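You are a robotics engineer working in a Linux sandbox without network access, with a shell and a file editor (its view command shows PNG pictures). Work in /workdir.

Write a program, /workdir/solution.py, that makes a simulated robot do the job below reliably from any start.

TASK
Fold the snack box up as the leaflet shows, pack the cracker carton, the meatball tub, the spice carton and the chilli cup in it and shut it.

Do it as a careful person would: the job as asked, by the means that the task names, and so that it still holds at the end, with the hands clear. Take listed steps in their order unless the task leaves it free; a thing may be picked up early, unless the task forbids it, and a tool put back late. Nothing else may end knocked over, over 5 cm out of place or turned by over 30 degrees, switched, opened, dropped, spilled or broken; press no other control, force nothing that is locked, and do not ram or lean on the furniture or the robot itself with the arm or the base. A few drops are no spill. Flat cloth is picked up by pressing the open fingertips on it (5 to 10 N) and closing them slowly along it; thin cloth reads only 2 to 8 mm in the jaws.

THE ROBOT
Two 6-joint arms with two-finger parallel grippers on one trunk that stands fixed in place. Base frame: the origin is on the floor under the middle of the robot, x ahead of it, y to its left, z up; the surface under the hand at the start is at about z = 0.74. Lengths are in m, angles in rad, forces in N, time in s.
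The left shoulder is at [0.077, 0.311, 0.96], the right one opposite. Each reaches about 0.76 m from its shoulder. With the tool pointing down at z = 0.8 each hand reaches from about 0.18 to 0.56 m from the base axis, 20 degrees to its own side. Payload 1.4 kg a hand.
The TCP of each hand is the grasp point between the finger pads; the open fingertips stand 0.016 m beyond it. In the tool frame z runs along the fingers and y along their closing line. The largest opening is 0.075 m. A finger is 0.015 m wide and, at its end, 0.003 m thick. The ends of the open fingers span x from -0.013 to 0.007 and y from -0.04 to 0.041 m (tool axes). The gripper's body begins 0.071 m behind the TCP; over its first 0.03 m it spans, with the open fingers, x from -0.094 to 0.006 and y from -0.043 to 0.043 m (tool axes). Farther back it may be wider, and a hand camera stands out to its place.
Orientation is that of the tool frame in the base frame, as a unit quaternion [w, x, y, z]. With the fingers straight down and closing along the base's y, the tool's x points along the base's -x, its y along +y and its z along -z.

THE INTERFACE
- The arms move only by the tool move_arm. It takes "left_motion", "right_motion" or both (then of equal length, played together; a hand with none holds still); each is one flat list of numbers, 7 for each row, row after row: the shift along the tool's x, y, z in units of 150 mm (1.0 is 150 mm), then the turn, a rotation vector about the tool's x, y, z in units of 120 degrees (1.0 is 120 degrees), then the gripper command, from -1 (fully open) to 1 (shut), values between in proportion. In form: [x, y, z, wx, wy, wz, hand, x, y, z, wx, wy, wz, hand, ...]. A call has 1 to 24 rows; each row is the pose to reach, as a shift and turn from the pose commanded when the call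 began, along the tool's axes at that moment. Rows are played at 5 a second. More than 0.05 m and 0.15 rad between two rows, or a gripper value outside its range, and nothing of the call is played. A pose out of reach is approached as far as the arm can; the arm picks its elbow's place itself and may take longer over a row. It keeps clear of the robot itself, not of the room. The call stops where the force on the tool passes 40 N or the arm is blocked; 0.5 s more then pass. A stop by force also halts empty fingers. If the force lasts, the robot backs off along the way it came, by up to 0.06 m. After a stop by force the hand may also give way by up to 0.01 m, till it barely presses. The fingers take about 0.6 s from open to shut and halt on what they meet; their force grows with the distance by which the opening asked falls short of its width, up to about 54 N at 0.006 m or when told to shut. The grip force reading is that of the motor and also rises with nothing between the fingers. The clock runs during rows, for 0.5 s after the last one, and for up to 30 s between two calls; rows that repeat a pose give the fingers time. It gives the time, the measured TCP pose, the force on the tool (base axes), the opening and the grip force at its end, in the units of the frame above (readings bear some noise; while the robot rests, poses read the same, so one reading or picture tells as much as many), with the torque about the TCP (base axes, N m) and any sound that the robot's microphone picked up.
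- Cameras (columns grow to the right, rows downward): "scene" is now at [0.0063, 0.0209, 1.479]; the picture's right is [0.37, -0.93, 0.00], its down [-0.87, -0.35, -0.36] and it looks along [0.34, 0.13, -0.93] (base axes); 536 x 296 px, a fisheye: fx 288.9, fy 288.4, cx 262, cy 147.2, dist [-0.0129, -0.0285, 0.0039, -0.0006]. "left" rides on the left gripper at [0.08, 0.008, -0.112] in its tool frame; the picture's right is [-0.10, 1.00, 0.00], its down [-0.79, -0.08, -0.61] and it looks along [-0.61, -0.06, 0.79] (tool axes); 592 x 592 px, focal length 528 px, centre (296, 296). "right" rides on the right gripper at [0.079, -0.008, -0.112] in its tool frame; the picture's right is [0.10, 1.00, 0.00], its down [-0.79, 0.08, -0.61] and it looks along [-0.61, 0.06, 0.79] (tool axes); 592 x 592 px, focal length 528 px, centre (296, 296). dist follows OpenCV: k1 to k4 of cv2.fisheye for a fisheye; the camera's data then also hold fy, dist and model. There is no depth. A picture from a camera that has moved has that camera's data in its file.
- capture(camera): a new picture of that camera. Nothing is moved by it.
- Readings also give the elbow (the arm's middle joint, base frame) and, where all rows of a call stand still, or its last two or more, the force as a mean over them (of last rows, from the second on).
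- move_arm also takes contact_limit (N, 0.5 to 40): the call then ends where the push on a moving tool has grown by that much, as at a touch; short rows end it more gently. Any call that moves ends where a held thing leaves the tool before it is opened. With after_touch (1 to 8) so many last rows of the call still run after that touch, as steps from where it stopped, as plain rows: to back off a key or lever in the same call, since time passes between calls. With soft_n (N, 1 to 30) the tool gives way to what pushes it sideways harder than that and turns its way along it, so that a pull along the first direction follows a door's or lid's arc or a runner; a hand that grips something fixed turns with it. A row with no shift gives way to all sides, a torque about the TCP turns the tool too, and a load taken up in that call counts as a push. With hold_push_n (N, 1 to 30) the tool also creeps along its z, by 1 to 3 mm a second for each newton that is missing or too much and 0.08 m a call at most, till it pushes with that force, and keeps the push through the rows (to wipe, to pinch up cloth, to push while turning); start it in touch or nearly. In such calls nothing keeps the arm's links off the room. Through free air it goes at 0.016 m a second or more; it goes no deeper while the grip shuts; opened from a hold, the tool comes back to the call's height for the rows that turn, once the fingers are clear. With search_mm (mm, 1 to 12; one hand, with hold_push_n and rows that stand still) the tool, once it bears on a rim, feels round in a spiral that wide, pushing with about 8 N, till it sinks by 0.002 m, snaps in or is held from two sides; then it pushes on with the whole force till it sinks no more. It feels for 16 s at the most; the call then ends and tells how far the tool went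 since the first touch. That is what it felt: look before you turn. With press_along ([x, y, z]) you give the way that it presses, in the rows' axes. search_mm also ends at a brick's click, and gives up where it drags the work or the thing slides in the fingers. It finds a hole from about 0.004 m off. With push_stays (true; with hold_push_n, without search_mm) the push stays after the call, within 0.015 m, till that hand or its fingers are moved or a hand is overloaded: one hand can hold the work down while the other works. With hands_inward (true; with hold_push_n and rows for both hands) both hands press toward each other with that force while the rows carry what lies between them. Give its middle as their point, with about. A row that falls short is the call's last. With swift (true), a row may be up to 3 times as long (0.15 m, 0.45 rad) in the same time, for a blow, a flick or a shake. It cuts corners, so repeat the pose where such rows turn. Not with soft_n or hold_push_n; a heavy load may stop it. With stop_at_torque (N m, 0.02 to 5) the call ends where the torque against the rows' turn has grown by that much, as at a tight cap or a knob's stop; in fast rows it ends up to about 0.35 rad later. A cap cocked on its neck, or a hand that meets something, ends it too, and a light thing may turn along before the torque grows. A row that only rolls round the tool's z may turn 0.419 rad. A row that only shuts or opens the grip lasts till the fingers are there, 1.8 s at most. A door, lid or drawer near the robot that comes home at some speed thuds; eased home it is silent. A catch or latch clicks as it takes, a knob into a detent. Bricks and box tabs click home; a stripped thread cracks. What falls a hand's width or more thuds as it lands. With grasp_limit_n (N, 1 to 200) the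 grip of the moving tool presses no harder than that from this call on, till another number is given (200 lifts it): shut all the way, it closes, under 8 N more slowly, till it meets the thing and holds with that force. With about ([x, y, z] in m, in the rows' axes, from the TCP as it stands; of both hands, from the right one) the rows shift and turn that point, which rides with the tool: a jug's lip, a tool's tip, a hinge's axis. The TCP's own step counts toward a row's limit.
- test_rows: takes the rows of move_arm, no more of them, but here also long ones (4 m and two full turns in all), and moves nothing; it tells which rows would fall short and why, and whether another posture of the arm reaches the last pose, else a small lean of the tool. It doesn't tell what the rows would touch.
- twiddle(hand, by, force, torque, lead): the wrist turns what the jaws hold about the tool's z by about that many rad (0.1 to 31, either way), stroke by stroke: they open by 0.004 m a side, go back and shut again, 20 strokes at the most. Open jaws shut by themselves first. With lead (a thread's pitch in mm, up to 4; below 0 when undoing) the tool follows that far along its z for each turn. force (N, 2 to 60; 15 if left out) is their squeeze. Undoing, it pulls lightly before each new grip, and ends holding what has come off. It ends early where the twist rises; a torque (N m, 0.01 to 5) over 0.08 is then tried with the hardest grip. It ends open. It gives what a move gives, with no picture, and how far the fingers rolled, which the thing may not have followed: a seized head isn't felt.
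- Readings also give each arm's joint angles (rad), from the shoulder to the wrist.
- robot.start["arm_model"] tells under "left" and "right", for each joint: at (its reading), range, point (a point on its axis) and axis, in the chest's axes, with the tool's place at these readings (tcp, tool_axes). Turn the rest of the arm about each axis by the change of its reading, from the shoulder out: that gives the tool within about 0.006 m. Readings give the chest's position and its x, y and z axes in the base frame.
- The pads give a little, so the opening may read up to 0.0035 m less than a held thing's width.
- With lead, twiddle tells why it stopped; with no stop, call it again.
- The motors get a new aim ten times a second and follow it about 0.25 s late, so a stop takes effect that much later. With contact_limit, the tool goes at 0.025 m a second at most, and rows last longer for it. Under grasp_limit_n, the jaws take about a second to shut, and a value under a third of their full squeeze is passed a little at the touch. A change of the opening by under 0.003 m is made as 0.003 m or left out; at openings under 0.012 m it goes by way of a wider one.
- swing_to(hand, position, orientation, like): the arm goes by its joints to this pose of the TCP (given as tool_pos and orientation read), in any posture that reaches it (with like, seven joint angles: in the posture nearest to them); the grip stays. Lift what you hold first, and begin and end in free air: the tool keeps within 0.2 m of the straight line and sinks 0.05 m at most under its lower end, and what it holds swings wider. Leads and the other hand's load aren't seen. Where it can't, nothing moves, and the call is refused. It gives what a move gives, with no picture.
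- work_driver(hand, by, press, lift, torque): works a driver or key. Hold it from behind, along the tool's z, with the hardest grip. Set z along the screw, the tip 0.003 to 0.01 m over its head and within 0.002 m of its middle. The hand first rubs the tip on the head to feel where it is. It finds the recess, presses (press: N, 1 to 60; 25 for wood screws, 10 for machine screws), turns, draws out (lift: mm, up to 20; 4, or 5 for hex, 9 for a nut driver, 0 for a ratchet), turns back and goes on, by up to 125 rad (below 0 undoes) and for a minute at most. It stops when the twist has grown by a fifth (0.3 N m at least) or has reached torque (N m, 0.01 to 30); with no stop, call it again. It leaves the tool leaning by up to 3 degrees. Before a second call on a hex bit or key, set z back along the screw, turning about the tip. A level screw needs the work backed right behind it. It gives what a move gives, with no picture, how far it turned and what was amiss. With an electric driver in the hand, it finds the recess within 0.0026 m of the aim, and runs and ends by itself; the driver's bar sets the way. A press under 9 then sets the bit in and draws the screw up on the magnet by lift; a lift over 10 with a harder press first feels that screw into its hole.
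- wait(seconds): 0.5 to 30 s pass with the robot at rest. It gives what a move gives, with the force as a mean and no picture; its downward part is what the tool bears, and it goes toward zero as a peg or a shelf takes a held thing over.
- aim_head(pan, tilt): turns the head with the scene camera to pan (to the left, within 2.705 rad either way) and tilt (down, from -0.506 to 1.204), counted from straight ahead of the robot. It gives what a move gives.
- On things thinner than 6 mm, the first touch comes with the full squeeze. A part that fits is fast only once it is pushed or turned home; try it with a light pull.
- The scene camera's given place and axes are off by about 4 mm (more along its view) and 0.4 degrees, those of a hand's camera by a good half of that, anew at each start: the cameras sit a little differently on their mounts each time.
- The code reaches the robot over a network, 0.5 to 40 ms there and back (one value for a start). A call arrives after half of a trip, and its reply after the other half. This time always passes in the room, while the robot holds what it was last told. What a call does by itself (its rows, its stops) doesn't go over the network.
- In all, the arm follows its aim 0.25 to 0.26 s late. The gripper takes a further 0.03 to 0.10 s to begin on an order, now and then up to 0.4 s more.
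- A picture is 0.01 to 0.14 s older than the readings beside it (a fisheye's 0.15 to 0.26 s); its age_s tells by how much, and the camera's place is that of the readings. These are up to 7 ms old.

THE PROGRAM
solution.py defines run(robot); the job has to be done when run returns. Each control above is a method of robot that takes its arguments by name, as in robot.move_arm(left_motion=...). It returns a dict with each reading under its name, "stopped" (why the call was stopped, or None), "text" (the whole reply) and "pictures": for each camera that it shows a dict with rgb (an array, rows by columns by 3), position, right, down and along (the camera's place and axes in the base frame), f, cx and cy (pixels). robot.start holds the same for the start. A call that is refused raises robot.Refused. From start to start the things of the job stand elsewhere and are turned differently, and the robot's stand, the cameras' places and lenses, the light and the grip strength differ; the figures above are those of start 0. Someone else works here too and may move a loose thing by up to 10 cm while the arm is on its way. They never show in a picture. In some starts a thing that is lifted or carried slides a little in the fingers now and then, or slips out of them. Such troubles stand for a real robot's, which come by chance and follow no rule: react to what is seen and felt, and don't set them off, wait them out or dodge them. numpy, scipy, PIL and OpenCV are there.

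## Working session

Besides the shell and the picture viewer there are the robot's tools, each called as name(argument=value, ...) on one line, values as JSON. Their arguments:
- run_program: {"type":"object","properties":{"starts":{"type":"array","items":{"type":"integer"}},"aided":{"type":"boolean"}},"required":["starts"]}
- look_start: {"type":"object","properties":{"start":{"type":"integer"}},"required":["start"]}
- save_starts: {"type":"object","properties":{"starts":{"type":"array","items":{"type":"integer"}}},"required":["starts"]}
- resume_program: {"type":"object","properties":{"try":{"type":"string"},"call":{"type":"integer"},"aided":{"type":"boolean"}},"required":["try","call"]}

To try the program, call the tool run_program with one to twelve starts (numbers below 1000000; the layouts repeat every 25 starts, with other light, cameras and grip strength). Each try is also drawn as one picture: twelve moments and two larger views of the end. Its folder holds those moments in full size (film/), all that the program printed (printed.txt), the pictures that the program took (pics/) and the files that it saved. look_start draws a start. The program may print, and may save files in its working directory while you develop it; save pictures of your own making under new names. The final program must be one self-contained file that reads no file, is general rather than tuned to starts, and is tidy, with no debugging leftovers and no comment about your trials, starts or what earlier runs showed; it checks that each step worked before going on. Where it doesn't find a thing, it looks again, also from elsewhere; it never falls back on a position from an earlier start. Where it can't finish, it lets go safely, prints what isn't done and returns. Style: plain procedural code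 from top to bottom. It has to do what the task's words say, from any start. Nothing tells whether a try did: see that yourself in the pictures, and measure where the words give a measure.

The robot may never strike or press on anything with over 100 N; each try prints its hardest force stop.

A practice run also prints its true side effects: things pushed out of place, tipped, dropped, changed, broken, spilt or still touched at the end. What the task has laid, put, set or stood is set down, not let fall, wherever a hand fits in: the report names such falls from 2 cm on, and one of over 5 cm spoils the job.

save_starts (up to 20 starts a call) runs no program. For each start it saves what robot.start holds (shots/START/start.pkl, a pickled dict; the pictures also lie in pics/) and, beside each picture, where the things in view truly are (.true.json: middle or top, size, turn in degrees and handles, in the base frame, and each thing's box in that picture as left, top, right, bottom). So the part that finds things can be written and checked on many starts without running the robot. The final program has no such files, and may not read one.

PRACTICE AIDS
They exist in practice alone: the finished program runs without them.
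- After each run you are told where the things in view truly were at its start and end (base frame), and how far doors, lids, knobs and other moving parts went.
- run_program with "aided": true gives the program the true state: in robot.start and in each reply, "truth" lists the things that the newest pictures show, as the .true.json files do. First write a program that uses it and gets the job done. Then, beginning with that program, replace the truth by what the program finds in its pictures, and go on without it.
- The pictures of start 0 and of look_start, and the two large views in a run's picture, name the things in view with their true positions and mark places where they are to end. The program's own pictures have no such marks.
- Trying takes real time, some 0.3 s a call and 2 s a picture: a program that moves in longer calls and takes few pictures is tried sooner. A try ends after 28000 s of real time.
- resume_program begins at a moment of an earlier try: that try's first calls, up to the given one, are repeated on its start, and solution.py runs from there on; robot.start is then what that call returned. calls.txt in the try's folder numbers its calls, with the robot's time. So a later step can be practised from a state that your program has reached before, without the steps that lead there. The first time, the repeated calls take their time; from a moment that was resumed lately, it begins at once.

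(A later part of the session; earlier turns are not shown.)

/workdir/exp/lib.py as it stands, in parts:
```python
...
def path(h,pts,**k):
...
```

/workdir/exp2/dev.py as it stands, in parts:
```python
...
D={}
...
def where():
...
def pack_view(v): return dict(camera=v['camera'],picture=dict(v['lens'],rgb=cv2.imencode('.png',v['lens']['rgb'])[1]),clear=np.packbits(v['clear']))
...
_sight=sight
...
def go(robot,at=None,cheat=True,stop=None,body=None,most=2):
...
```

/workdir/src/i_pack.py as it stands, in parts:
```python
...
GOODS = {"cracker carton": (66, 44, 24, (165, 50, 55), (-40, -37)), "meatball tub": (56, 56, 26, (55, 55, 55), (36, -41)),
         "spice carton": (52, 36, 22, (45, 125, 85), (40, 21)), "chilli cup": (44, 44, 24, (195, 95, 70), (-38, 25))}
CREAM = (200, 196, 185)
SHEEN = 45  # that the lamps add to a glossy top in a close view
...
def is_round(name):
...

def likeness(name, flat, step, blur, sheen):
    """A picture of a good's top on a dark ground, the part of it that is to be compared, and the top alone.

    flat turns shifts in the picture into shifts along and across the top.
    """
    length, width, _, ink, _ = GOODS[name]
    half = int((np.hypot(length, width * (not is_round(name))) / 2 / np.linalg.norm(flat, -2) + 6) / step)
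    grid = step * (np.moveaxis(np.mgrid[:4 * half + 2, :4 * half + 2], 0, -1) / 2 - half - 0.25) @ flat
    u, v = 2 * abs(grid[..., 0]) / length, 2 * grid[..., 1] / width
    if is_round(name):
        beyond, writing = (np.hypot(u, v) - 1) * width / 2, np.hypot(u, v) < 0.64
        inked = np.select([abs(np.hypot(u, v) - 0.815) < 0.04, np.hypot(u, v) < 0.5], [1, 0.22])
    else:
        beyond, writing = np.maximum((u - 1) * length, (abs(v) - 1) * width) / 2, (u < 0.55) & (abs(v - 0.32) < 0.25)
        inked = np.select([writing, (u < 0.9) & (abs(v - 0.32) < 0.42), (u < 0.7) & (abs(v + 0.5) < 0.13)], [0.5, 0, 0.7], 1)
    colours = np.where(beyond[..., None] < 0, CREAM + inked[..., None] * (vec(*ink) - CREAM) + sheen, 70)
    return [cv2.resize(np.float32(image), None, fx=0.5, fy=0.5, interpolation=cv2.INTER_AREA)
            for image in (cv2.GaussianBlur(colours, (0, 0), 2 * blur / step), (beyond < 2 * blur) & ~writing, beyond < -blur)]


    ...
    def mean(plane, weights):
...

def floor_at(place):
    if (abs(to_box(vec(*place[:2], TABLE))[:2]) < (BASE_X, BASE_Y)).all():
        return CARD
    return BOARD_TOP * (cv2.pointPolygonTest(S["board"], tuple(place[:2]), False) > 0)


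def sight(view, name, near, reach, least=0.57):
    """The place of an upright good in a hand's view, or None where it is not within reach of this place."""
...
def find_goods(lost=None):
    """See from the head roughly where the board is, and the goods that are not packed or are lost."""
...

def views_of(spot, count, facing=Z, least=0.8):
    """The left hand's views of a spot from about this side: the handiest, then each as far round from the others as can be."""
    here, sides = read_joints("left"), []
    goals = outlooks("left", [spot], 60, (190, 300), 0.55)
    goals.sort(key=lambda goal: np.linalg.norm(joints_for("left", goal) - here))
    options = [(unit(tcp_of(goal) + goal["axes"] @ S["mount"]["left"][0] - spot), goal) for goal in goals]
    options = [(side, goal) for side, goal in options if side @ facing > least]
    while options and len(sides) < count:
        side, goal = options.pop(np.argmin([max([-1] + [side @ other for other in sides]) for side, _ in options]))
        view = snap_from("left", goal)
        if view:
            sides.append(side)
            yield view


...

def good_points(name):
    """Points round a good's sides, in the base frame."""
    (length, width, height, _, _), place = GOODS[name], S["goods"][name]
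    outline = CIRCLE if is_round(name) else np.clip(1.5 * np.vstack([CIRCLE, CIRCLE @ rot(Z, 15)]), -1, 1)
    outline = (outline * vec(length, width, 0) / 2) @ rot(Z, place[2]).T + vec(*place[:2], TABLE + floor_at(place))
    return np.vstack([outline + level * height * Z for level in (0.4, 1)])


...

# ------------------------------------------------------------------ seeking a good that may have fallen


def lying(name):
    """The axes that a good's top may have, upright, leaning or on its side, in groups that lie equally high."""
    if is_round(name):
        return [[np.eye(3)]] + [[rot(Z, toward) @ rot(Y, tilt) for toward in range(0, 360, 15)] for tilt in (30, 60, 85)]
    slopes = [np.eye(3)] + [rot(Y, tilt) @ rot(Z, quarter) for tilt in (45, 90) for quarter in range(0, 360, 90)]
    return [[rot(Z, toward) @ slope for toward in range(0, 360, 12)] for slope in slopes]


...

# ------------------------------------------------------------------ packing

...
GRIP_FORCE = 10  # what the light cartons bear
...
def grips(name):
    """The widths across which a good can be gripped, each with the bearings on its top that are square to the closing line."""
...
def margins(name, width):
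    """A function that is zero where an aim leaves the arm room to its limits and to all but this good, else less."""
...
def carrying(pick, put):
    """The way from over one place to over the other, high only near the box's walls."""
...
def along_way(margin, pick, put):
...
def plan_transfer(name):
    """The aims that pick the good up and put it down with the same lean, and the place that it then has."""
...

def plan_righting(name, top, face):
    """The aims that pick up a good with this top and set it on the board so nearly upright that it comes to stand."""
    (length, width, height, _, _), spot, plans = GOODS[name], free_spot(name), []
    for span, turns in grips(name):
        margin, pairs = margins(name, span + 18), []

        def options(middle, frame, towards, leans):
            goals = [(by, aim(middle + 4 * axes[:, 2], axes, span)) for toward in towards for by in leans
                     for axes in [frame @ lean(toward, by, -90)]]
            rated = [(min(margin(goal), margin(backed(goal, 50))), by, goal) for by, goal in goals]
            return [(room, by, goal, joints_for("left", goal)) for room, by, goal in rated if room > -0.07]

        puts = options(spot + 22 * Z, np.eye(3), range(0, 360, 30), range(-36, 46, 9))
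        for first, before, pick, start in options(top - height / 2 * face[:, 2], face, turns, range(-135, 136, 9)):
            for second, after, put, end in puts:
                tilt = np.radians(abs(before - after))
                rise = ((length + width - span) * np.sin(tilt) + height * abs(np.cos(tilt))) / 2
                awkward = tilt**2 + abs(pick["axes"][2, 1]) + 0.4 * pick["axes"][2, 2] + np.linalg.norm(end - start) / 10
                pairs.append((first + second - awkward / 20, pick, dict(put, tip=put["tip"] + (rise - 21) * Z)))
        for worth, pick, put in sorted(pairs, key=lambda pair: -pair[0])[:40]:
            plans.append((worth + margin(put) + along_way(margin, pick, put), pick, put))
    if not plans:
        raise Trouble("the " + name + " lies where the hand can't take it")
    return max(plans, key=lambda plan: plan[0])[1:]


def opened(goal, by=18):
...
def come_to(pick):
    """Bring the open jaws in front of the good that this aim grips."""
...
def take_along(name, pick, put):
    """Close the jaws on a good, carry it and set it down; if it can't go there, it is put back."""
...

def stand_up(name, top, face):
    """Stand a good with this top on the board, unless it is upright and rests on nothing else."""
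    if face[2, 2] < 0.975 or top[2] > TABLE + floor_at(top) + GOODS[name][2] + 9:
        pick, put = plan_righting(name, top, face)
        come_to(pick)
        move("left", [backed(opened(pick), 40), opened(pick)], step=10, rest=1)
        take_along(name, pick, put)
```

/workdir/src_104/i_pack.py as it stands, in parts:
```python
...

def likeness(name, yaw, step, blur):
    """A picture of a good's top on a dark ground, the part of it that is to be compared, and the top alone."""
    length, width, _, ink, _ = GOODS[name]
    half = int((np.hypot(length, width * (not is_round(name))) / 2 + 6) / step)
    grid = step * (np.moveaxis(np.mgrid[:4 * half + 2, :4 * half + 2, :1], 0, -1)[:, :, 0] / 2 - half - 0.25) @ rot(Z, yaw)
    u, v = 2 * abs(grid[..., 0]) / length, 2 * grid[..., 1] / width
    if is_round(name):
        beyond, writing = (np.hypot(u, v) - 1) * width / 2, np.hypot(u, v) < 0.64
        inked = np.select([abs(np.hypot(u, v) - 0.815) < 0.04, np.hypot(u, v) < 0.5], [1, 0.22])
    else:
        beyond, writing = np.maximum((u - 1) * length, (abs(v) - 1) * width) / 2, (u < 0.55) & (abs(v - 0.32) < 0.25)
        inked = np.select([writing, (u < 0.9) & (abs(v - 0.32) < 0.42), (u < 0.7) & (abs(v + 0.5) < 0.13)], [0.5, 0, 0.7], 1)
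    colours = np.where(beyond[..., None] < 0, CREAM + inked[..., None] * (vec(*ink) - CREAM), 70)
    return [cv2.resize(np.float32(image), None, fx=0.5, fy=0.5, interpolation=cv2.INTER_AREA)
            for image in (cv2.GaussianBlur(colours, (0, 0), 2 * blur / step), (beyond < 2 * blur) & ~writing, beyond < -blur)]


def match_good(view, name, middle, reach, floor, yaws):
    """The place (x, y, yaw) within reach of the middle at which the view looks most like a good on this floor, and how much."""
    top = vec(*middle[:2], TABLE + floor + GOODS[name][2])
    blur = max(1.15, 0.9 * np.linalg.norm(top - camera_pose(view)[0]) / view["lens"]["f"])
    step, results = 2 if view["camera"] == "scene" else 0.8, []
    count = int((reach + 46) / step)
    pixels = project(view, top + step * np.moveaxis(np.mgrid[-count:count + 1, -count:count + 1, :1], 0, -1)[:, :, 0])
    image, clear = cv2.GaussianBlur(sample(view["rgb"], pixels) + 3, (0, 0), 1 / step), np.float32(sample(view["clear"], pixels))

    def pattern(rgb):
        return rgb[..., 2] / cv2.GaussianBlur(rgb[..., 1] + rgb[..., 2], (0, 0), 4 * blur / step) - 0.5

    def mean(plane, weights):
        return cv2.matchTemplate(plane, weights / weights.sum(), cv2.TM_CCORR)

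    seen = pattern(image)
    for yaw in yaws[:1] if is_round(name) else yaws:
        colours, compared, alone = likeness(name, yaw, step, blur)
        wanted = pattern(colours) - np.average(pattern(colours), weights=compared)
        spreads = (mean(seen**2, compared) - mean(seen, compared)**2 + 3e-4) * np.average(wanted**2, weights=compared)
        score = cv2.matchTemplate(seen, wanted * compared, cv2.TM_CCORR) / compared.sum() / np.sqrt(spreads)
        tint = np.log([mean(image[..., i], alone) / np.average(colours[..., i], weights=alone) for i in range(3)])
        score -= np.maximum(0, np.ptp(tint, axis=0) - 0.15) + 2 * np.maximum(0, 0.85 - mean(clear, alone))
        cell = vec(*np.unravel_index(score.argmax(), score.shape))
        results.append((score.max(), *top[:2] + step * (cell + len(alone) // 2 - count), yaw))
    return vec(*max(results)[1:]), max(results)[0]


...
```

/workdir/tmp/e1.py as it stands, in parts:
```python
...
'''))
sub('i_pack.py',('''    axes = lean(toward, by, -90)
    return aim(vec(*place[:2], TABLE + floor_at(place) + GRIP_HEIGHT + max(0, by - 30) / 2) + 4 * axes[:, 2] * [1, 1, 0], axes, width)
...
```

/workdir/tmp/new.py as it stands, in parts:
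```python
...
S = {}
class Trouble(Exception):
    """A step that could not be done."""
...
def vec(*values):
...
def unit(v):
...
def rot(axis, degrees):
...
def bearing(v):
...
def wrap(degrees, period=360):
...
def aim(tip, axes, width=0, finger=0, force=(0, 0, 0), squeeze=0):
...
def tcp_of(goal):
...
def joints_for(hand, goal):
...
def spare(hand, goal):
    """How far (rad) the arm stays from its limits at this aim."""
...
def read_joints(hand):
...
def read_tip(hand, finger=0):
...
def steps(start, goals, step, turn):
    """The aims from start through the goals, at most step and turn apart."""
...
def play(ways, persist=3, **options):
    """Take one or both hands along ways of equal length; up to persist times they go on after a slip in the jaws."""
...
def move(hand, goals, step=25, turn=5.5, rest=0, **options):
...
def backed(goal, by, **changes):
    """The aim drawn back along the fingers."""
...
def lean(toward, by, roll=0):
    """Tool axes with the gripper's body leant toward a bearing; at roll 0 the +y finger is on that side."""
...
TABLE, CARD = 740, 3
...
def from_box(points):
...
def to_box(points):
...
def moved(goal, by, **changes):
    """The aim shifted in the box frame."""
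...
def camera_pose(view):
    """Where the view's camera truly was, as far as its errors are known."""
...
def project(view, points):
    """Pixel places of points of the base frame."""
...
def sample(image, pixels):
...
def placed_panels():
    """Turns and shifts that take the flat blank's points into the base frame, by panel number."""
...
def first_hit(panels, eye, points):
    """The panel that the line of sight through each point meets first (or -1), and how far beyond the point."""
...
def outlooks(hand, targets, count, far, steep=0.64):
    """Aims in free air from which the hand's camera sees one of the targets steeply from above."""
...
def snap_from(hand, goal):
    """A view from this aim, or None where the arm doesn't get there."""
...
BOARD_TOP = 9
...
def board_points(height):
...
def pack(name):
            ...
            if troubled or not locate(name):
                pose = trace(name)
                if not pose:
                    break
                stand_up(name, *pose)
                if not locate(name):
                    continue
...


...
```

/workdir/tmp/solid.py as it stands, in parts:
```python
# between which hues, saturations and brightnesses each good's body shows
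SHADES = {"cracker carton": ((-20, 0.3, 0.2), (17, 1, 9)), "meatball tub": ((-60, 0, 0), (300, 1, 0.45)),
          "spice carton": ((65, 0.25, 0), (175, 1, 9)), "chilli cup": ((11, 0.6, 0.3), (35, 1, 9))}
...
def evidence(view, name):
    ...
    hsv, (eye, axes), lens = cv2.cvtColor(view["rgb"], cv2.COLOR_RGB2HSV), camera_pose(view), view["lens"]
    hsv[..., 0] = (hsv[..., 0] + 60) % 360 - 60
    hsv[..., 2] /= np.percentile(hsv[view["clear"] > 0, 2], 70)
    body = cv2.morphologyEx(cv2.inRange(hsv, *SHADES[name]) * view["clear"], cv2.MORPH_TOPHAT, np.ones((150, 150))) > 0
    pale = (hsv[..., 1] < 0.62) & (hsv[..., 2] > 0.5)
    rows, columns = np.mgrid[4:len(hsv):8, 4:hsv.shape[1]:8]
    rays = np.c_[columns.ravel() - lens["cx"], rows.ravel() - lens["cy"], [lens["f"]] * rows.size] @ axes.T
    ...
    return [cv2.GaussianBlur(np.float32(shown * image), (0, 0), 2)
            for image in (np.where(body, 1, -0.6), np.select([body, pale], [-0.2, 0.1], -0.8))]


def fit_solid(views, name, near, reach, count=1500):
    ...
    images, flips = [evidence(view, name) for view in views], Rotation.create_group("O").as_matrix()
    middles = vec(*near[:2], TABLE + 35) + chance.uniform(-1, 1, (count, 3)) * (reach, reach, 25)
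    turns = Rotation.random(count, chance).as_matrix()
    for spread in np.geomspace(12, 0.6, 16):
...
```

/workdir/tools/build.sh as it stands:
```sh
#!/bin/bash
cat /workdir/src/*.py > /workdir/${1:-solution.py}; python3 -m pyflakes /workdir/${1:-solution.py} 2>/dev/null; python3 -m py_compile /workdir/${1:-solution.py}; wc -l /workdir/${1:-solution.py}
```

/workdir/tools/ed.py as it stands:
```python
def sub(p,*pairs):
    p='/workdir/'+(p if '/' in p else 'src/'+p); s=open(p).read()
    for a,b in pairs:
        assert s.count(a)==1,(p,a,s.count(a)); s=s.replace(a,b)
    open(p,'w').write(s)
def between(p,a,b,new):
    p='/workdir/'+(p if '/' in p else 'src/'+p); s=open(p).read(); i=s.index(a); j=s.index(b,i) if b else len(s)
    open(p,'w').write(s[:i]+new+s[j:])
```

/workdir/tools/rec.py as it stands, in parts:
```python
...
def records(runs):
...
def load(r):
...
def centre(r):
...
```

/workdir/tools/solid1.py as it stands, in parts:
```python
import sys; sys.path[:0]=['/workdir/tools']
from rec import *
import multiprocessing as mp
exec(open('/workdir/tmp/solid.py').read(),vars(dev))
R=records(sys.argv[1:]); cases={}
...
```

View /workdir/tmp/a.png

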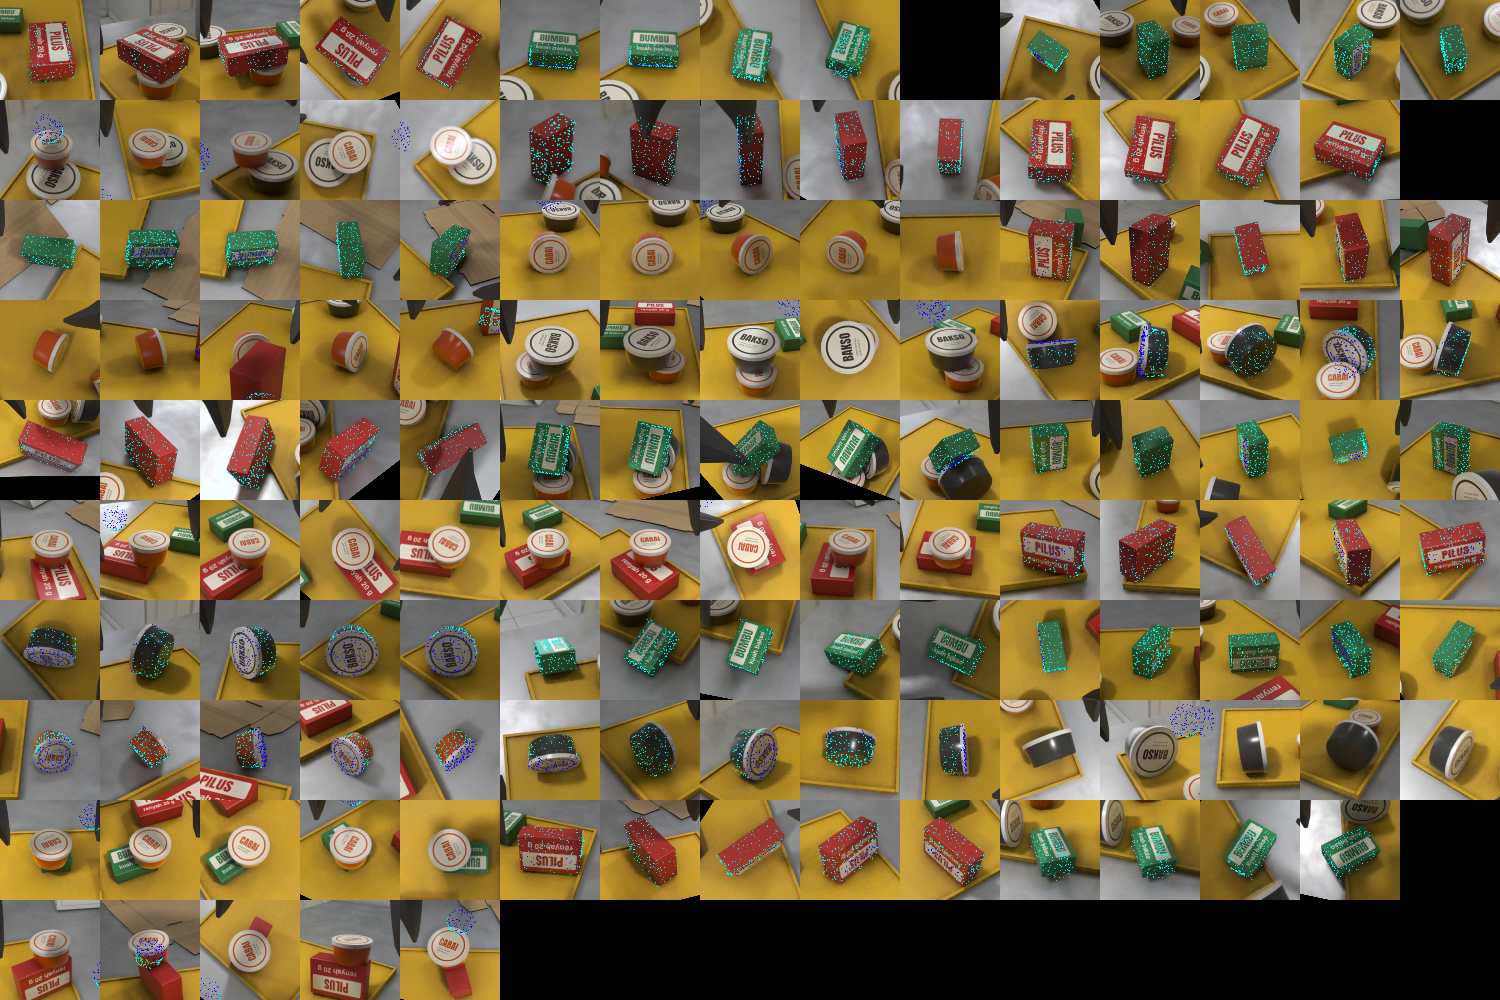

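```bash
cd /workdir && python3 - <<'E'
import sys; sys.path.insert(0,'/workdir/tools')
from ed import *
sub('tmp/solid.py',('((-60, 0, 0), (300, 1, 0.45))','((-60, 0, 0), (60, 1, 0.45))'),
('hsv[..., 0] = (hsv[..., 0] + 60) % 360 - 60','hsv[..., 0] = ((hsv[..., 0] + 60) % 360 - 60) * (hsv[..., 1] > 0.25)'),
('''    body = cv2.morphologyEx(cv2.inRange(hsv, *SHADES[name]) * view["clear"], cv2.MORPH_TOPHAT, np.ones((150, 150))) > 0
    pale = (hsv[..., 1] < 0.62) & (hsv[..., 2] > 0.5)
''','''    pale = cv2.inRange(hsv, (-60, 0, 0.5), (300, 0.62, 9))
    body, lid = (cv2.morphologyEx(mask * view["clear"], cv2.MORPH_TOPHAT, np.ones((110, 110)), borderType=cv2.BORDER_REPLICATE) > 0
                 for mask in (cv2.inRange(hsv, *SHADES[name]), pale))
'''),
('np.select([body, pale], [-0.2, 0.1], -0.8)','np.select([body, lid, pale > 0], [0, 0.4, 0.1], -0.8)'),
('''    middles = vec(*near[:2], TABLE + 35) + chance.uniform(-1, 1, (count, 3)) * (reach, reach, 25)
''','''    middles = vec(*near[:2], TABLE + 40) + chance.uniform(-1, 1, (20 * count, 3)) * (reach, reach, 30)
    votes = sum(np.sqrt(sample(cv2.blur(np.float32(body > 0), (70, 70)), project(view, middles[None]))[0] + 0.01)
                for view, (body, _) in zip(views, images))
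    middles = middles[np.argsort(-votes)[:count]]
'''))
E
python3 tools/solid1.py 128
```

```text
15 0 cra t  0 | 0.71   3 | 0.67 err [ 1.  -2.  -1.1] tilt 2 toward 46 (5 views) 6s
15 1 spi t  5 | 0.56  12 | 0.48 err [  2.6  -6.1 -10.3] tilt 32 toward -12 (4 views) 6s
15 2 spi t 90 | 0.83   2 | 0.76 err [ 0.1 -2.9 -1.5] tilt 92 toward -101 (5 views) 6s
15 3 chi t  0 | 0.36   3 | 0.35 err [ 1.4 -2.9 -0.7] tilt 5 toward 150 (5 views) 6s
15 4 cra t 90 | 0.77   5 | 0.78 err [ 1.9 -3.7 -1.6] tilt 92 toward 20 (5 views) 6s
18 0 cra t  4 | 0.58   2 | 0.61 err [1.3 0.4 0.8] tilt 10 toward -27 (4 views) 6s
18 1 spi t 94 | 0.76   2 | 0.74 err [ 2.   0.1 -0.4] tilt 93 toward -151 (5 views) 5s
18 2 chi t 81 | 0.29   6 | 0.36 err [ 1.1  1.3 -1.6] tilt 80 toward -175 (5 views) 6s
18 3 cra t 90 | 0.69   1 | 0.66 err [ 0.2  0.4 -0.3] tilt 89 toward 109 (5 views) 6s
18 6 chi t 81 | 0.29  83 | 0.27 err [-66.  -49.2 -12.4] tilt 137 toward 69 (5 views) 6s
 2 0 mea t  0 | 0.38   4 | 0.38 err [ 3.4 -3.2 -0.6] tilt 4 toward 103 (5 views) 5s
 2 1 mea t 82 | 0.79   6 | 0.68 err [ 0.8 -2.7 -3.5] tilt 81 toward 84 (5 views) 5s
 2 3 cra t102 | 0.79   5 | 0.79 err [ 1.8 -2.1 -1.4] tilt 101 toward 163 (5 views) 6s
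 2 5 spi t 51 | 0.58   5 | 0.61 err [ 2.4 -3.3 -0.8] tilt 52 toward 97 (5 views) 5s
 2 6 spi t 90 | 0.66   4 | 0.63 err [ 2.6 -2.5  1.4] tilt 89 toward 115 (5 views) 5s
22 3 chi t  0 | 0.47   2 | 0.41 err [-2.1  0.9  2.2] tilt 3 toward -173 (5 views) 5s
22 6 chi t  0 | 0.42   4 | 0.44 err [-1.   0.7  2.1] tilt 1 toward -153 (5 views) 5s
22 7 cra t 89 | 0.72   3 | 0.67 err [-1.8  0.4  2.3] tilt 91 toward 108 (5 views) 6s
 5 0 mea t 82 | 0.58   6 | 0.41 err [ 0.5 -3.9 -1. ] tilt 80 toward 121 (5 views) 6s
 5 1 spi t 21 | 0.53  10 | 0.51 err [ 2.1 -5.7 -2.1] tilt 24 toward 91 (5 views) 6s
 5 2 spi t 90 | 0.56   4 | 0.64 err [ 1.3 -3.7 -2.9] tilt 93 toward -126 (5 views) 5s
 5 3 chi t 81 | 0.52   4 | 0.48 err [-1.  -4.4  0.2] tilt 73 toward -173 (5 views) 6s
 5 4 mea t 82 | 0.55   5 | 0.52 err [ 1.5 -3.7 -3.9] tilt 82 toward -98 (5 views) 6s
 9 0 mea t 82 | 0.36   4 | 0.50 err [-1.3 -1.2  0.7] tilt 83 toward -92 (5 views) 6s
 9 2 chi t  0 | 0.37   4 | 0.35 err [-0.2 -2.2 -0.6] tilt 3 toward 101 (5 views) 6s
 9 3 cra t 81 | 0.66   3 | 0.63 err [ 0.9 -0.1 -0.7] tilt 86 toward -168 (5 views) 6s
 9 5 spi t  5 | 0.55   3 | 0.53 err [-0.4 -1.4  1. ] tilt 4 toward -16 (4 views) 5s
 9 6 chi t  8 | 0.44   3 | 0.41 err [ 0.8 -0.8  1. ] tilt 6 toward 46 (5 views) 6s
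```

```bash
cd /workdir && python3 - <<'E'
import sys; sys.path.insert(0,'/workdir/tools')
from ed import *
old=open('tmp/i_pack_127.py').read()
lk=old[old.index('def likeness'):old.index('def floor_at')]
lk=lk.replace('def likeness(name, yaw, step, blur):','def likeness(name, yaw, step, blur, sheen):').replace('(vec(*ink) - CREAM), 70)','(vec(*ink) - CREAM) + sheen, 70)')
lk=lk.replace('''step, results = 2 if view["camera"] == "scene" else 0.8, []''','''(step, sheen), results = (2, 0) if view["camera"] == "scene" else (0.8, SHEEN), []''').replace('likeness(name, yaw, step, blur)\n','likeness(name, yaw, step, blur, sheen)\n')
between('i_pack.py','def likeness','def floor_at',lk)
between('i_pack.py','def views_of','def good_points','''def views_of(place, count, steep):
    """The left hand's views of a place: first the handiest, then each from as far round from the others as can be."""
    spot, here, sides = vec(*place[:2], TABLE + 30), read_joints("left"), []
    goals = sorted(outlooks("left", [spot], 30, (190, 300), steep), key=lambda goal: np.linalg.norm(joints_for("left", goal) - here))
    options = [(unit(tcp_of(goal) + goal["axes"] @ S["mount"]["left"][0] - spot), goal) for goal in goals]
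    while options and len(sides) < count:
        side, goal = options.pop(np.argmin([max([-1] + [side @ other for other in sides]) for side, _ in options]))
        view = snap_from("left", goal)
        if view:
            sides.append(side)
            yield view


def locate(name):
    """Measure with the left hand's camera where a good stands. Tells whether it is upright near where it is thought to be."""
    for view in views_of(S["goods"][name], 3, 0.8):
        place = sight(view, name, S["goods"][name], 100)
        if place is not None:
            S["goods"][name] = place
            return True
    return False


''')
between('i_pack.py','def lying','# ------------------------------------------------------------------ packing','''# between which hues, saturations and brightnesses each good's body shows, and its lid or label
SHADES = {"cracker carton": ((-20, 0.3, 0.2), (17, 1, 9)), "meatball tub": ((-60, 0, 0), (60, 1, 0.45)),
          "spice carton": ((65, 0.25, 0), (175, 1, 9)), "chilli cup": ((11, 0.6, 0.3), (35, 1, 9))}
PALE = (-60, 0, 0.5), (300, 0.62, 9)


def skin(name):
    """Points all over a good, from its middle, their normals and whether they lie on its pale lid or label."""
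    length, width, height = GOODS[name][:3]

    def beyond(x, y, z):
        tapered = np.hypot(x, y) - width / 2 + 0.15 * (height / 2 - z)
        side = tapered if is_round(name) else np.maximum(abs(x) - length / 2, abs(y) - width / 2)
        return np.maximum(side, abs(z) - height / 2)

    points = np.random.default_rng(0).uniform(-34, 34, (40000, 3))
    points = points[abs(beyond(*points.T)) < 0.5][:400]
    normals, (x, y, z) = unit(np.transpose([beyond(*(points + way / 9).T) - beyond(*points.T) for way in (X, Y, Z)])), points.T
    label = (normals[:, 2] > 0.9) & (abs(x / length) < 0.45) & (abs(y / width - 0.16) < 0.21)
    return points, normals, z > height / 2 - 4 if is_round(name) else label


def clear_of_box(view):
    """The pixels of a hand's view in which no panel hides what lies at the goods' height."""
    (eye, axes), lens, size = camera_pose(view), view["lens"], len(view["rgb"])
    rows, columns = np.mgrid[4:size:8, 4:size:8]
    rays = np.c_[columns.ravel() - lens["cx"], rows.ravel() - lens["cy"], [lens["f"]] * rows.size] @ axes.T
    free = first_hit(placed_panels(), eye, eye + rays * (TABLE + 20 - eye[2]) / np.minimum(rays[:, 2:], -1))[1] > 0
    return cv2.resize(np.uint8(free).reshape(rows.shape), (size, size))


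def evidence(view, name):
    """How much each pixel speaks for the good's body, and how much for its pale parts; what is hidden says nothing."""
    hsv = cv2.cvtColor(view["rgb"], cv2.COLOR_RGB2HSV)
    hsv[..., 0] = ((hsv[..., 0] + 60) % 360 - 60) * (hsv[..., 1] > 0.25)
    hsv[..., 2] /= np.percentile(hsv[view["clear"] > 0, 2], 70)
    masks = [cv2.inRange(hsv, *shades) * view["clear"] for shades in (SHADES[name], PALE)]
    body, lid = (cv2.morphologyEx(mask, cv2.MORPH_TOPHAT, np.ones((110, 110))) > 0 for mask in masks)
    shown = body | (view["clear"] * clear_of_box(view) > 0)
    return [cv2.GaussianBlur(np.float32(shown * image), (0, 0), 2)
            for image in (np.where(body, 1, -0.6), np.select([body, lid, masks[1] > 0], [0, 0.4, 0.1], -0.8))]


def fit_solid(views, name, near, reach, count=1500):
    """The middle and the axes with which a good, lying in any way, best explains the views, and how well it does.

    Poses are sown where the views show the good's colour; the best are then varied less and less.
    """
    (points, normals, pale), chance = skin(name), np.random.default_rng(0)
    images, flips = [evidence(view, name) for view in views], Rotation.create_group("O").as_matrix()
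    middles = vec(*near[:2], TABLE + 40) + chance.uniform(-1, 1, (20 * count, 3)) * (reach, reach, 30)
    votes = sum(np.sqrt(sample(cv2.blur(np.float32(body > 0), (70, 70)), project(view, middles[None]))[0] + 0.01)
                for view, (body, _) in zip(views, images))
    middles, turns = middles[np.argsort(-votes)[:count]], Rotation.random(count, chance).as_matrix()
    for spread in np.geomspace(12, 0.6, 16):
        spots, facing, gains, areas = middles[:, None] + points @ turns.swapaxes(1, 2), normals @ turns.swapaxes(1, 2), 0, 0
        for view, (body, lid) in zip(views, images):
            pixels, area = project(view, spots), np.einsum("npi,ni->np", facing, unit(camera_pose(view)[0] - middles)).clip(0)
            gains += (area * np.where(pale, sample(lid, pixels), sample(body, pixels))).sum(1)
            areas += area.sum(1)
        parents = np.repeat(np.argsort(-gains)[:count // 15], 15)
        best = middles[parents[0]], turns[parents[0]], (gains / areas)[parents[0]]
        middles = np.maximum(middles[parents] + chance.normal(0, spread, (count, 3)), (-np.inf, -np.inf, TABLE + 10))
        turns = Rotation.from_rotvec(chance.normal(0, spread / 35, (count, 3))).as_matrix() @ turns[parents]
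        turns[::4] = turns[::4] @ chance.choice(flips, len(turns[::4]))
    return best


def trace(name):
    """The middle and the axes of a good that lies in any way near where it is thought to be, or None."""
    views, middle = [], S["goods"][name]
    for count, reach, least in ((3, 100, 0.15), (4, 30, 0.28)):
        views += views_of(middle, count, 0.6)
        middle, axes, share = fit_solid(views, name, middle, reach) if views else (None, None, 0)
        if share < least:
            return None
    return middle, axes


def places_to_search(name):
    yield S["goods"][name]
    find_goods(name)
    yield S["goods"][name]
    yield S["box"]
    yield from (S["board"] + S["board"].mean(0)) / 2
    yield from np.linspace(S["box"][:2], S["board"].mean(0), 4)[1:3]


''')
sub('i_pack.py',('def plan_righting(name, top, face):','def plan_righting(name, middle, frame):'),
('a good with this top and set it','a good that lies so and set it'),
('''        def options(middle, frame, towards, leans):
            goals = [(by, aim(middle + 4 * axes[:, 2], axes, span)) for toward in towards for by in leans
                     for axes in [frame @ lean(toward, by, -90)]]''','''        def options(point, turn, towards, leans):
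            goals = [(by, aim(point + 4 * axes[:, 2], axes, span)) for toward in towards for by in leans
                     for axes in [turn @ lean(toward, by, -90)] if axes[2, 2] < -0.5]'''),
('options(top - height / 2 * face[:, 2], face, turns, range(-135, 136, 9))','options(middle, frame, turns, range(-180, 180, 9))'),
('np.radians(abs(before - after))','np.radians(abs(wrap(before - after)))'),
('seeking a good that may have fallen\n\n\n','seeking a good that may have fallen\n\n'))
between('i_pack.py','def stand_up',None,'''def stand_up(name, middle, axes):
    """Stand a good that lies so on the board, unless it is upright and rests on nothing else."""
    S["goods"][name] = vec(*middle[:2], 0)
    if axes[2, 2] < 0.95 or middle[2] > TABLE + floor_at(middle) + GOODS[name][2] / 2 + 9:
        pick, put = plan_righting(name, middle, axes)
        come_to(pick)
        move("left", [backed(opened(pick), 40), opened(pick)], step=10, rest=1)
        take_along(name, pick, put)


def seek(name):
    """Search everywhere for a good that may have fallen or been moved, and stand it up. Tells whether it was found."""
    for near in places_to_search(name):
        S["goods"][name] = vec(*near[:2], 0)
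        pose = trace(name)
        if pose:
            stand_up(name, *pose)
        if pose or locate(name):
            return True
    return False
''')
sub('k_job.py',('''                pose = trace(name)
                if not pose:
                    break
                stand_up(name, *pose)
''','''                if not seek(name):
                    break
'''))
E
tools/build.sh tmp/new.py; awk 'length>130' src/*.py
cat > exp2/fall2.py <<'E'
"whole runs in which each good is dropped or tipped once"
import dev,os
from dev import *
g=dev
def truth(name):
    t=D['truth'][name]; return vec(*t['centre'])*1000+vec(*S.get('gauge',vec(0,0,0))[:2],0),t['tilt']
REC=[]
_fs=g.fit_solid
def fit_solid(views,name,near,reach):
    m,F,s=r=_fs(views,name,near,reach); c,tilt=truth(name)
    print(D['n'],'solid',name[:3],len(views),'%.2f'%s,'err',(m-c).round(),'tilt %.0f/%d'%(np.degrees(np.arccos(F[2,2].clip(-1,1))),tilt),'toward %.0f'%bearing(F[:,2]))
    pickle.dump(REC,open('rec.pkl','wb')); return r
g.fit_solid=fit_solid
_sn=g.snap
def snap(camera):
    v=_sn(camera)
    if camera=='left' and 'trace' in where():
        REC.append((D['n'],D.get('case'),pack_view(v),{k:copy.deepcopy(S[k]) for k in('errors','mount','box','board','angles','lens','gauge','goods') if k in S},{k:x for k,x in S['reply'].items() if k.startswith(('left_','right_'))},{n:D['truth'].get(n) for n in GOODS}))
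    return v
g.snap=snap
_pr=g.plan_righting
def plan_righting(name,mid,face):
    t=time.time(); pick,put=_pr(name,mid,face); n=put['axes']@pick['axes'].T@face[:,2]; m=margins(name,pick['width']+18)
    print('  plan span',pick['width'],'tool',(100*pick['axes'][:,2]).round(),'->',(100*put['axes'][:,2]).round(),'left tilt %.0f'%np.degrees(np.arccos(n[2].clip(-1,1))),'margins %.2f %.2f %.2f'%(m(pick),m(put),along_way(m,pick,put)),'%.0fs'%(time.time()-t)); return pick,put
g.plan_righting=plan_righting
def tip_over(name,inbox,rng):
    l,w,h=GOODS[name][:3]; place=S['goods'][name]; mid=vec(*place[:2],TABLE+floor_at(place)+h/2); B=board_points(BOARD_TOP)
    others=KDTree(np.vstack([good_points(o) for o in GOODS if o!=name])); M={s:margins(name,s+18) for s,_ in grips(name)}
    for _ in range(5000):
        span,turns=grips(name)[int(rng.random()<0.4 and not is_round(name))]; turn=rng.choice(turns)
        before,after=[(-33,45),(45,-33)][rng.integers(2)]
        ax=rot(Z,place[2])@lean(turn,before,-90); pick=aim(mid+4*ax[:,2]+3*Z,ax,span)
        if spare('left',pick)<0.1: continue
        spot=from_box([*rng.uniform(-50,50,2),0]) if inbox else B[rng.integers(len(B))]+vec(0,-rng.uniform(0,120),0)
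        spot[2]=TABLE+floor_at(spot)+(l+w-span)/2+5+15*inbox
        if others.query(spot-15*Z)[0]<30: continue
        ax=lean(rng.uniform(0,360),after,-90); put=aim(spot+4*ax[:,2],ax,span)
        if spare('left',put)<0.1: continue
        m=M[span]
        if min(m(pick),m(backed(pick,50)),m(put))>-0.03 and along_way(m,pick,put)>-0.03: break
    else: return False
    come_to(pick); move("left", [backed(opened(pick), 40), opened(pick)], step=10, rest=1); g.take_along(name,pick,put); return True
def slip(name,rng,y):
    pick,put,_=plan_transfer(name); come_to(pick); move("left",[moved(opened(pick),z*Z) for z in (30,0)],step=10,rest=1)
    pick,put=(dict(x,squeeze=x['width']) for x in(pick,put)); move("left",[pick],rest=9,grasp_limit_n=GRIP_FORCE)
    way=steps(pick,carrying(pick,put),20,5.5); k=int(np.argmin([abs(to_box(w['tip'])[1]-y)+100*(i<3) for i,w in enumerate(way)]))
    aside=from_box([rng.uniform(-25,25),0,0])-from_box([0,0,0]); way=[dict(w,tip=w['tip']+aside*min(1,i/k)) for i,w in enumerate(way[:k+1])]
    play({'left':way+[dict(way[-1],tip=way[-1]['tip']+(way[-1]['tip']-way[-2]['tip'])*[.5,.5,0],width=75,squeeze=0)]*3}); S['goods'][name]=vec(*read_tip('left')[:2],0)
_tr=g.transfer; DONE=set()
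def transfer(name):
    if name in DONE or not ON[0]: return _tr(name)
    DONE.add(name); rng=np.random.default_rng(int(abs(S['box'][0])*1000)+len(DONE)); mode=rng.choice(['side','side','boxside','wall','wall','in']); 
    if 'side' in mode and not tip_over(name,mode=='boxside',rng): mode='wall'
    if 'side' not in mode: slip(name,rng,rng.uniform(60,110) if mode=='wall' else rng.uniform(-40,50))
    D['case']=(len(DONE),name,mode); g.snap('scene'); c,tilt=truth(name); print('\nCASE',D['n'],name,mode,'box frame',to_box(c).round(),'tilt',tilt)
    raise Trouble('upset')
g.transfer=transfer; ON=[True]
_pg=g.pack_goods
def pack_goods():
    try: _pg()
    finally: print('RESULT',[(n[:3],to_box(truth(n)[0]).round(),truth(n)[1]) for n in GOODS])
g.pack_goods=pack_goods
def run(robot): dev.go(robot,most=9,cheat=False)
E
cat > solution.py <<'E'
import sys; sys.path.insert(0,'/workdir/exp2')
from fall2 import run
E
python3 -c "import solution"; cat > tools/chk1.py <<'E'
import sys; sys.path[:0]=['/workdir/tools']
from rec import *
R=records(['128_start5']); r=[x for x in R if x[2][0]==0][:7]; name=r[0][2][1]
M=pickle.load(open('/workdir/runs/128_start5/marks.pkl','rb')); S.update(M[max(M)][0]); vs=[load(x) for x in r]
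m,F,s=fit_solid(vs,name,centre(r[0]),100); print(m,F,s); t=time.time(); p,q=plan_righting(name,m,F); print(p,q,time.time()-t)
print(plan_righting(name,m,rot(X,180))); print(plan_transfer(name)); print(dev._sight(vs[0],'spice carton',S['goods']['spice carton'],100))
dev.snap_from=lambda h,g:g; t=time.time(); print(len(list(views_of(m,3,0.8))),time.time()-t)
E
python3 tools/chk1.py 2>&1 | tail -30 | cut -c1-200
```

```text
2322 /workdir/tmp/new.py
    goals = sorted(outlooks("left", [spot], 30, (190, 300), steep), key=lambda goal: np.linalg.norm(joints_for("left", goal) - here))
[589.1 349.9 773.4] [[ 0.9  0.1 -0.5]
 [ 0.4  0.3  0.9]
 [ 0.2 -1.   0.2]] 0.3687107977375879
{'tip': array([589.9, 348.4, 769.7]), 'axes': array([[ 0.4, -0.9,  0.2],
       [-0.8, -0.5, -0.4],
       [ 0.4,  0. , -0.9]]), 'width': 56, 'finger': 0, 'force': array([0., 0., 0.]), 'squeeze': 0} {'tip': array([573.8, 344.2, 764.4]), 'axes': array([[-0.4, -0.9,  0.4],
       [-0.6,  0.5,  0.6],
       [-0.7, -0. , -0.7]]), 'width': 56, 'finger': 0, 'force': array([0., 0., 0.]), 'squeeze': 0} 1.39162278175354
({'tip': array([590.7, 347.1, 771. ]), 'axes': array([[ 0.3, -0.9,  0.4],
       [-0.5, -0.5, -0.7],
       [ 0.8,  0. , -0.6]]), 'width': 56, 'finger': 0, 'force': array([0., 0., 0.]), 'squeeze': 0}, {'tip': array([573.8, 344.2, 776.9]), 'axes': array([[-0.4, -0.9,  0.4],
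       [-0.6,  0.5,  0.6],
       [-0.7, -0. , -0.7]]), 'width': 56, 'finger': 0, 'force': array([0., 0., 0.]), 'squeeze': 0})
({'tip': array([598.2, 333.7, 758. ]), 'axes': array([[-1. , -0.1,  0.3],
       [-0.1,  1. ,  0. ],
       [-0.3, -0. , -1. ]]), 'width': 56, 'finger': 0, 'force': array([0., 0., 0.]), 'squeeze': 0}, {'tip': array([ 541.9, -236.6,  752. ]), 'axes': array([[ 0.2,  1. , -0.1],
       [ 0.9, -0.2, -0.3],
       [-0.3, -0. , -1. ]]), 'width': 56, 'finger': 0, 'force': array([0., 0., 0.]), 'squeeze': 0}, array([ 542.1, -235.6, -119. ]))
None
3 0.276153564453125
```

```bash
cd /workdir && python3 - <<'E'
import sys; sys.path.insert(0,'/workdir/tools')
from ed import *
sub('i_pack.py',('''    goals = sorted(outlooks("left", [spot], 30, (190, 300), steep), key=lambda goal: np.linalg.norm(joints_for("left", goal) - here))
''','''    goals = outlooks("left", [spot], 30, (190, 300), steep)
    goals.sort(key=lambda goal: np.linalg.norm(joints_for("left", goal) - here))
'''))
E
tools/build.sh tmp/sol_129.py; python3 -c "import solution"
```

```text
2323 /workdir/tmp/sol_129.py
```

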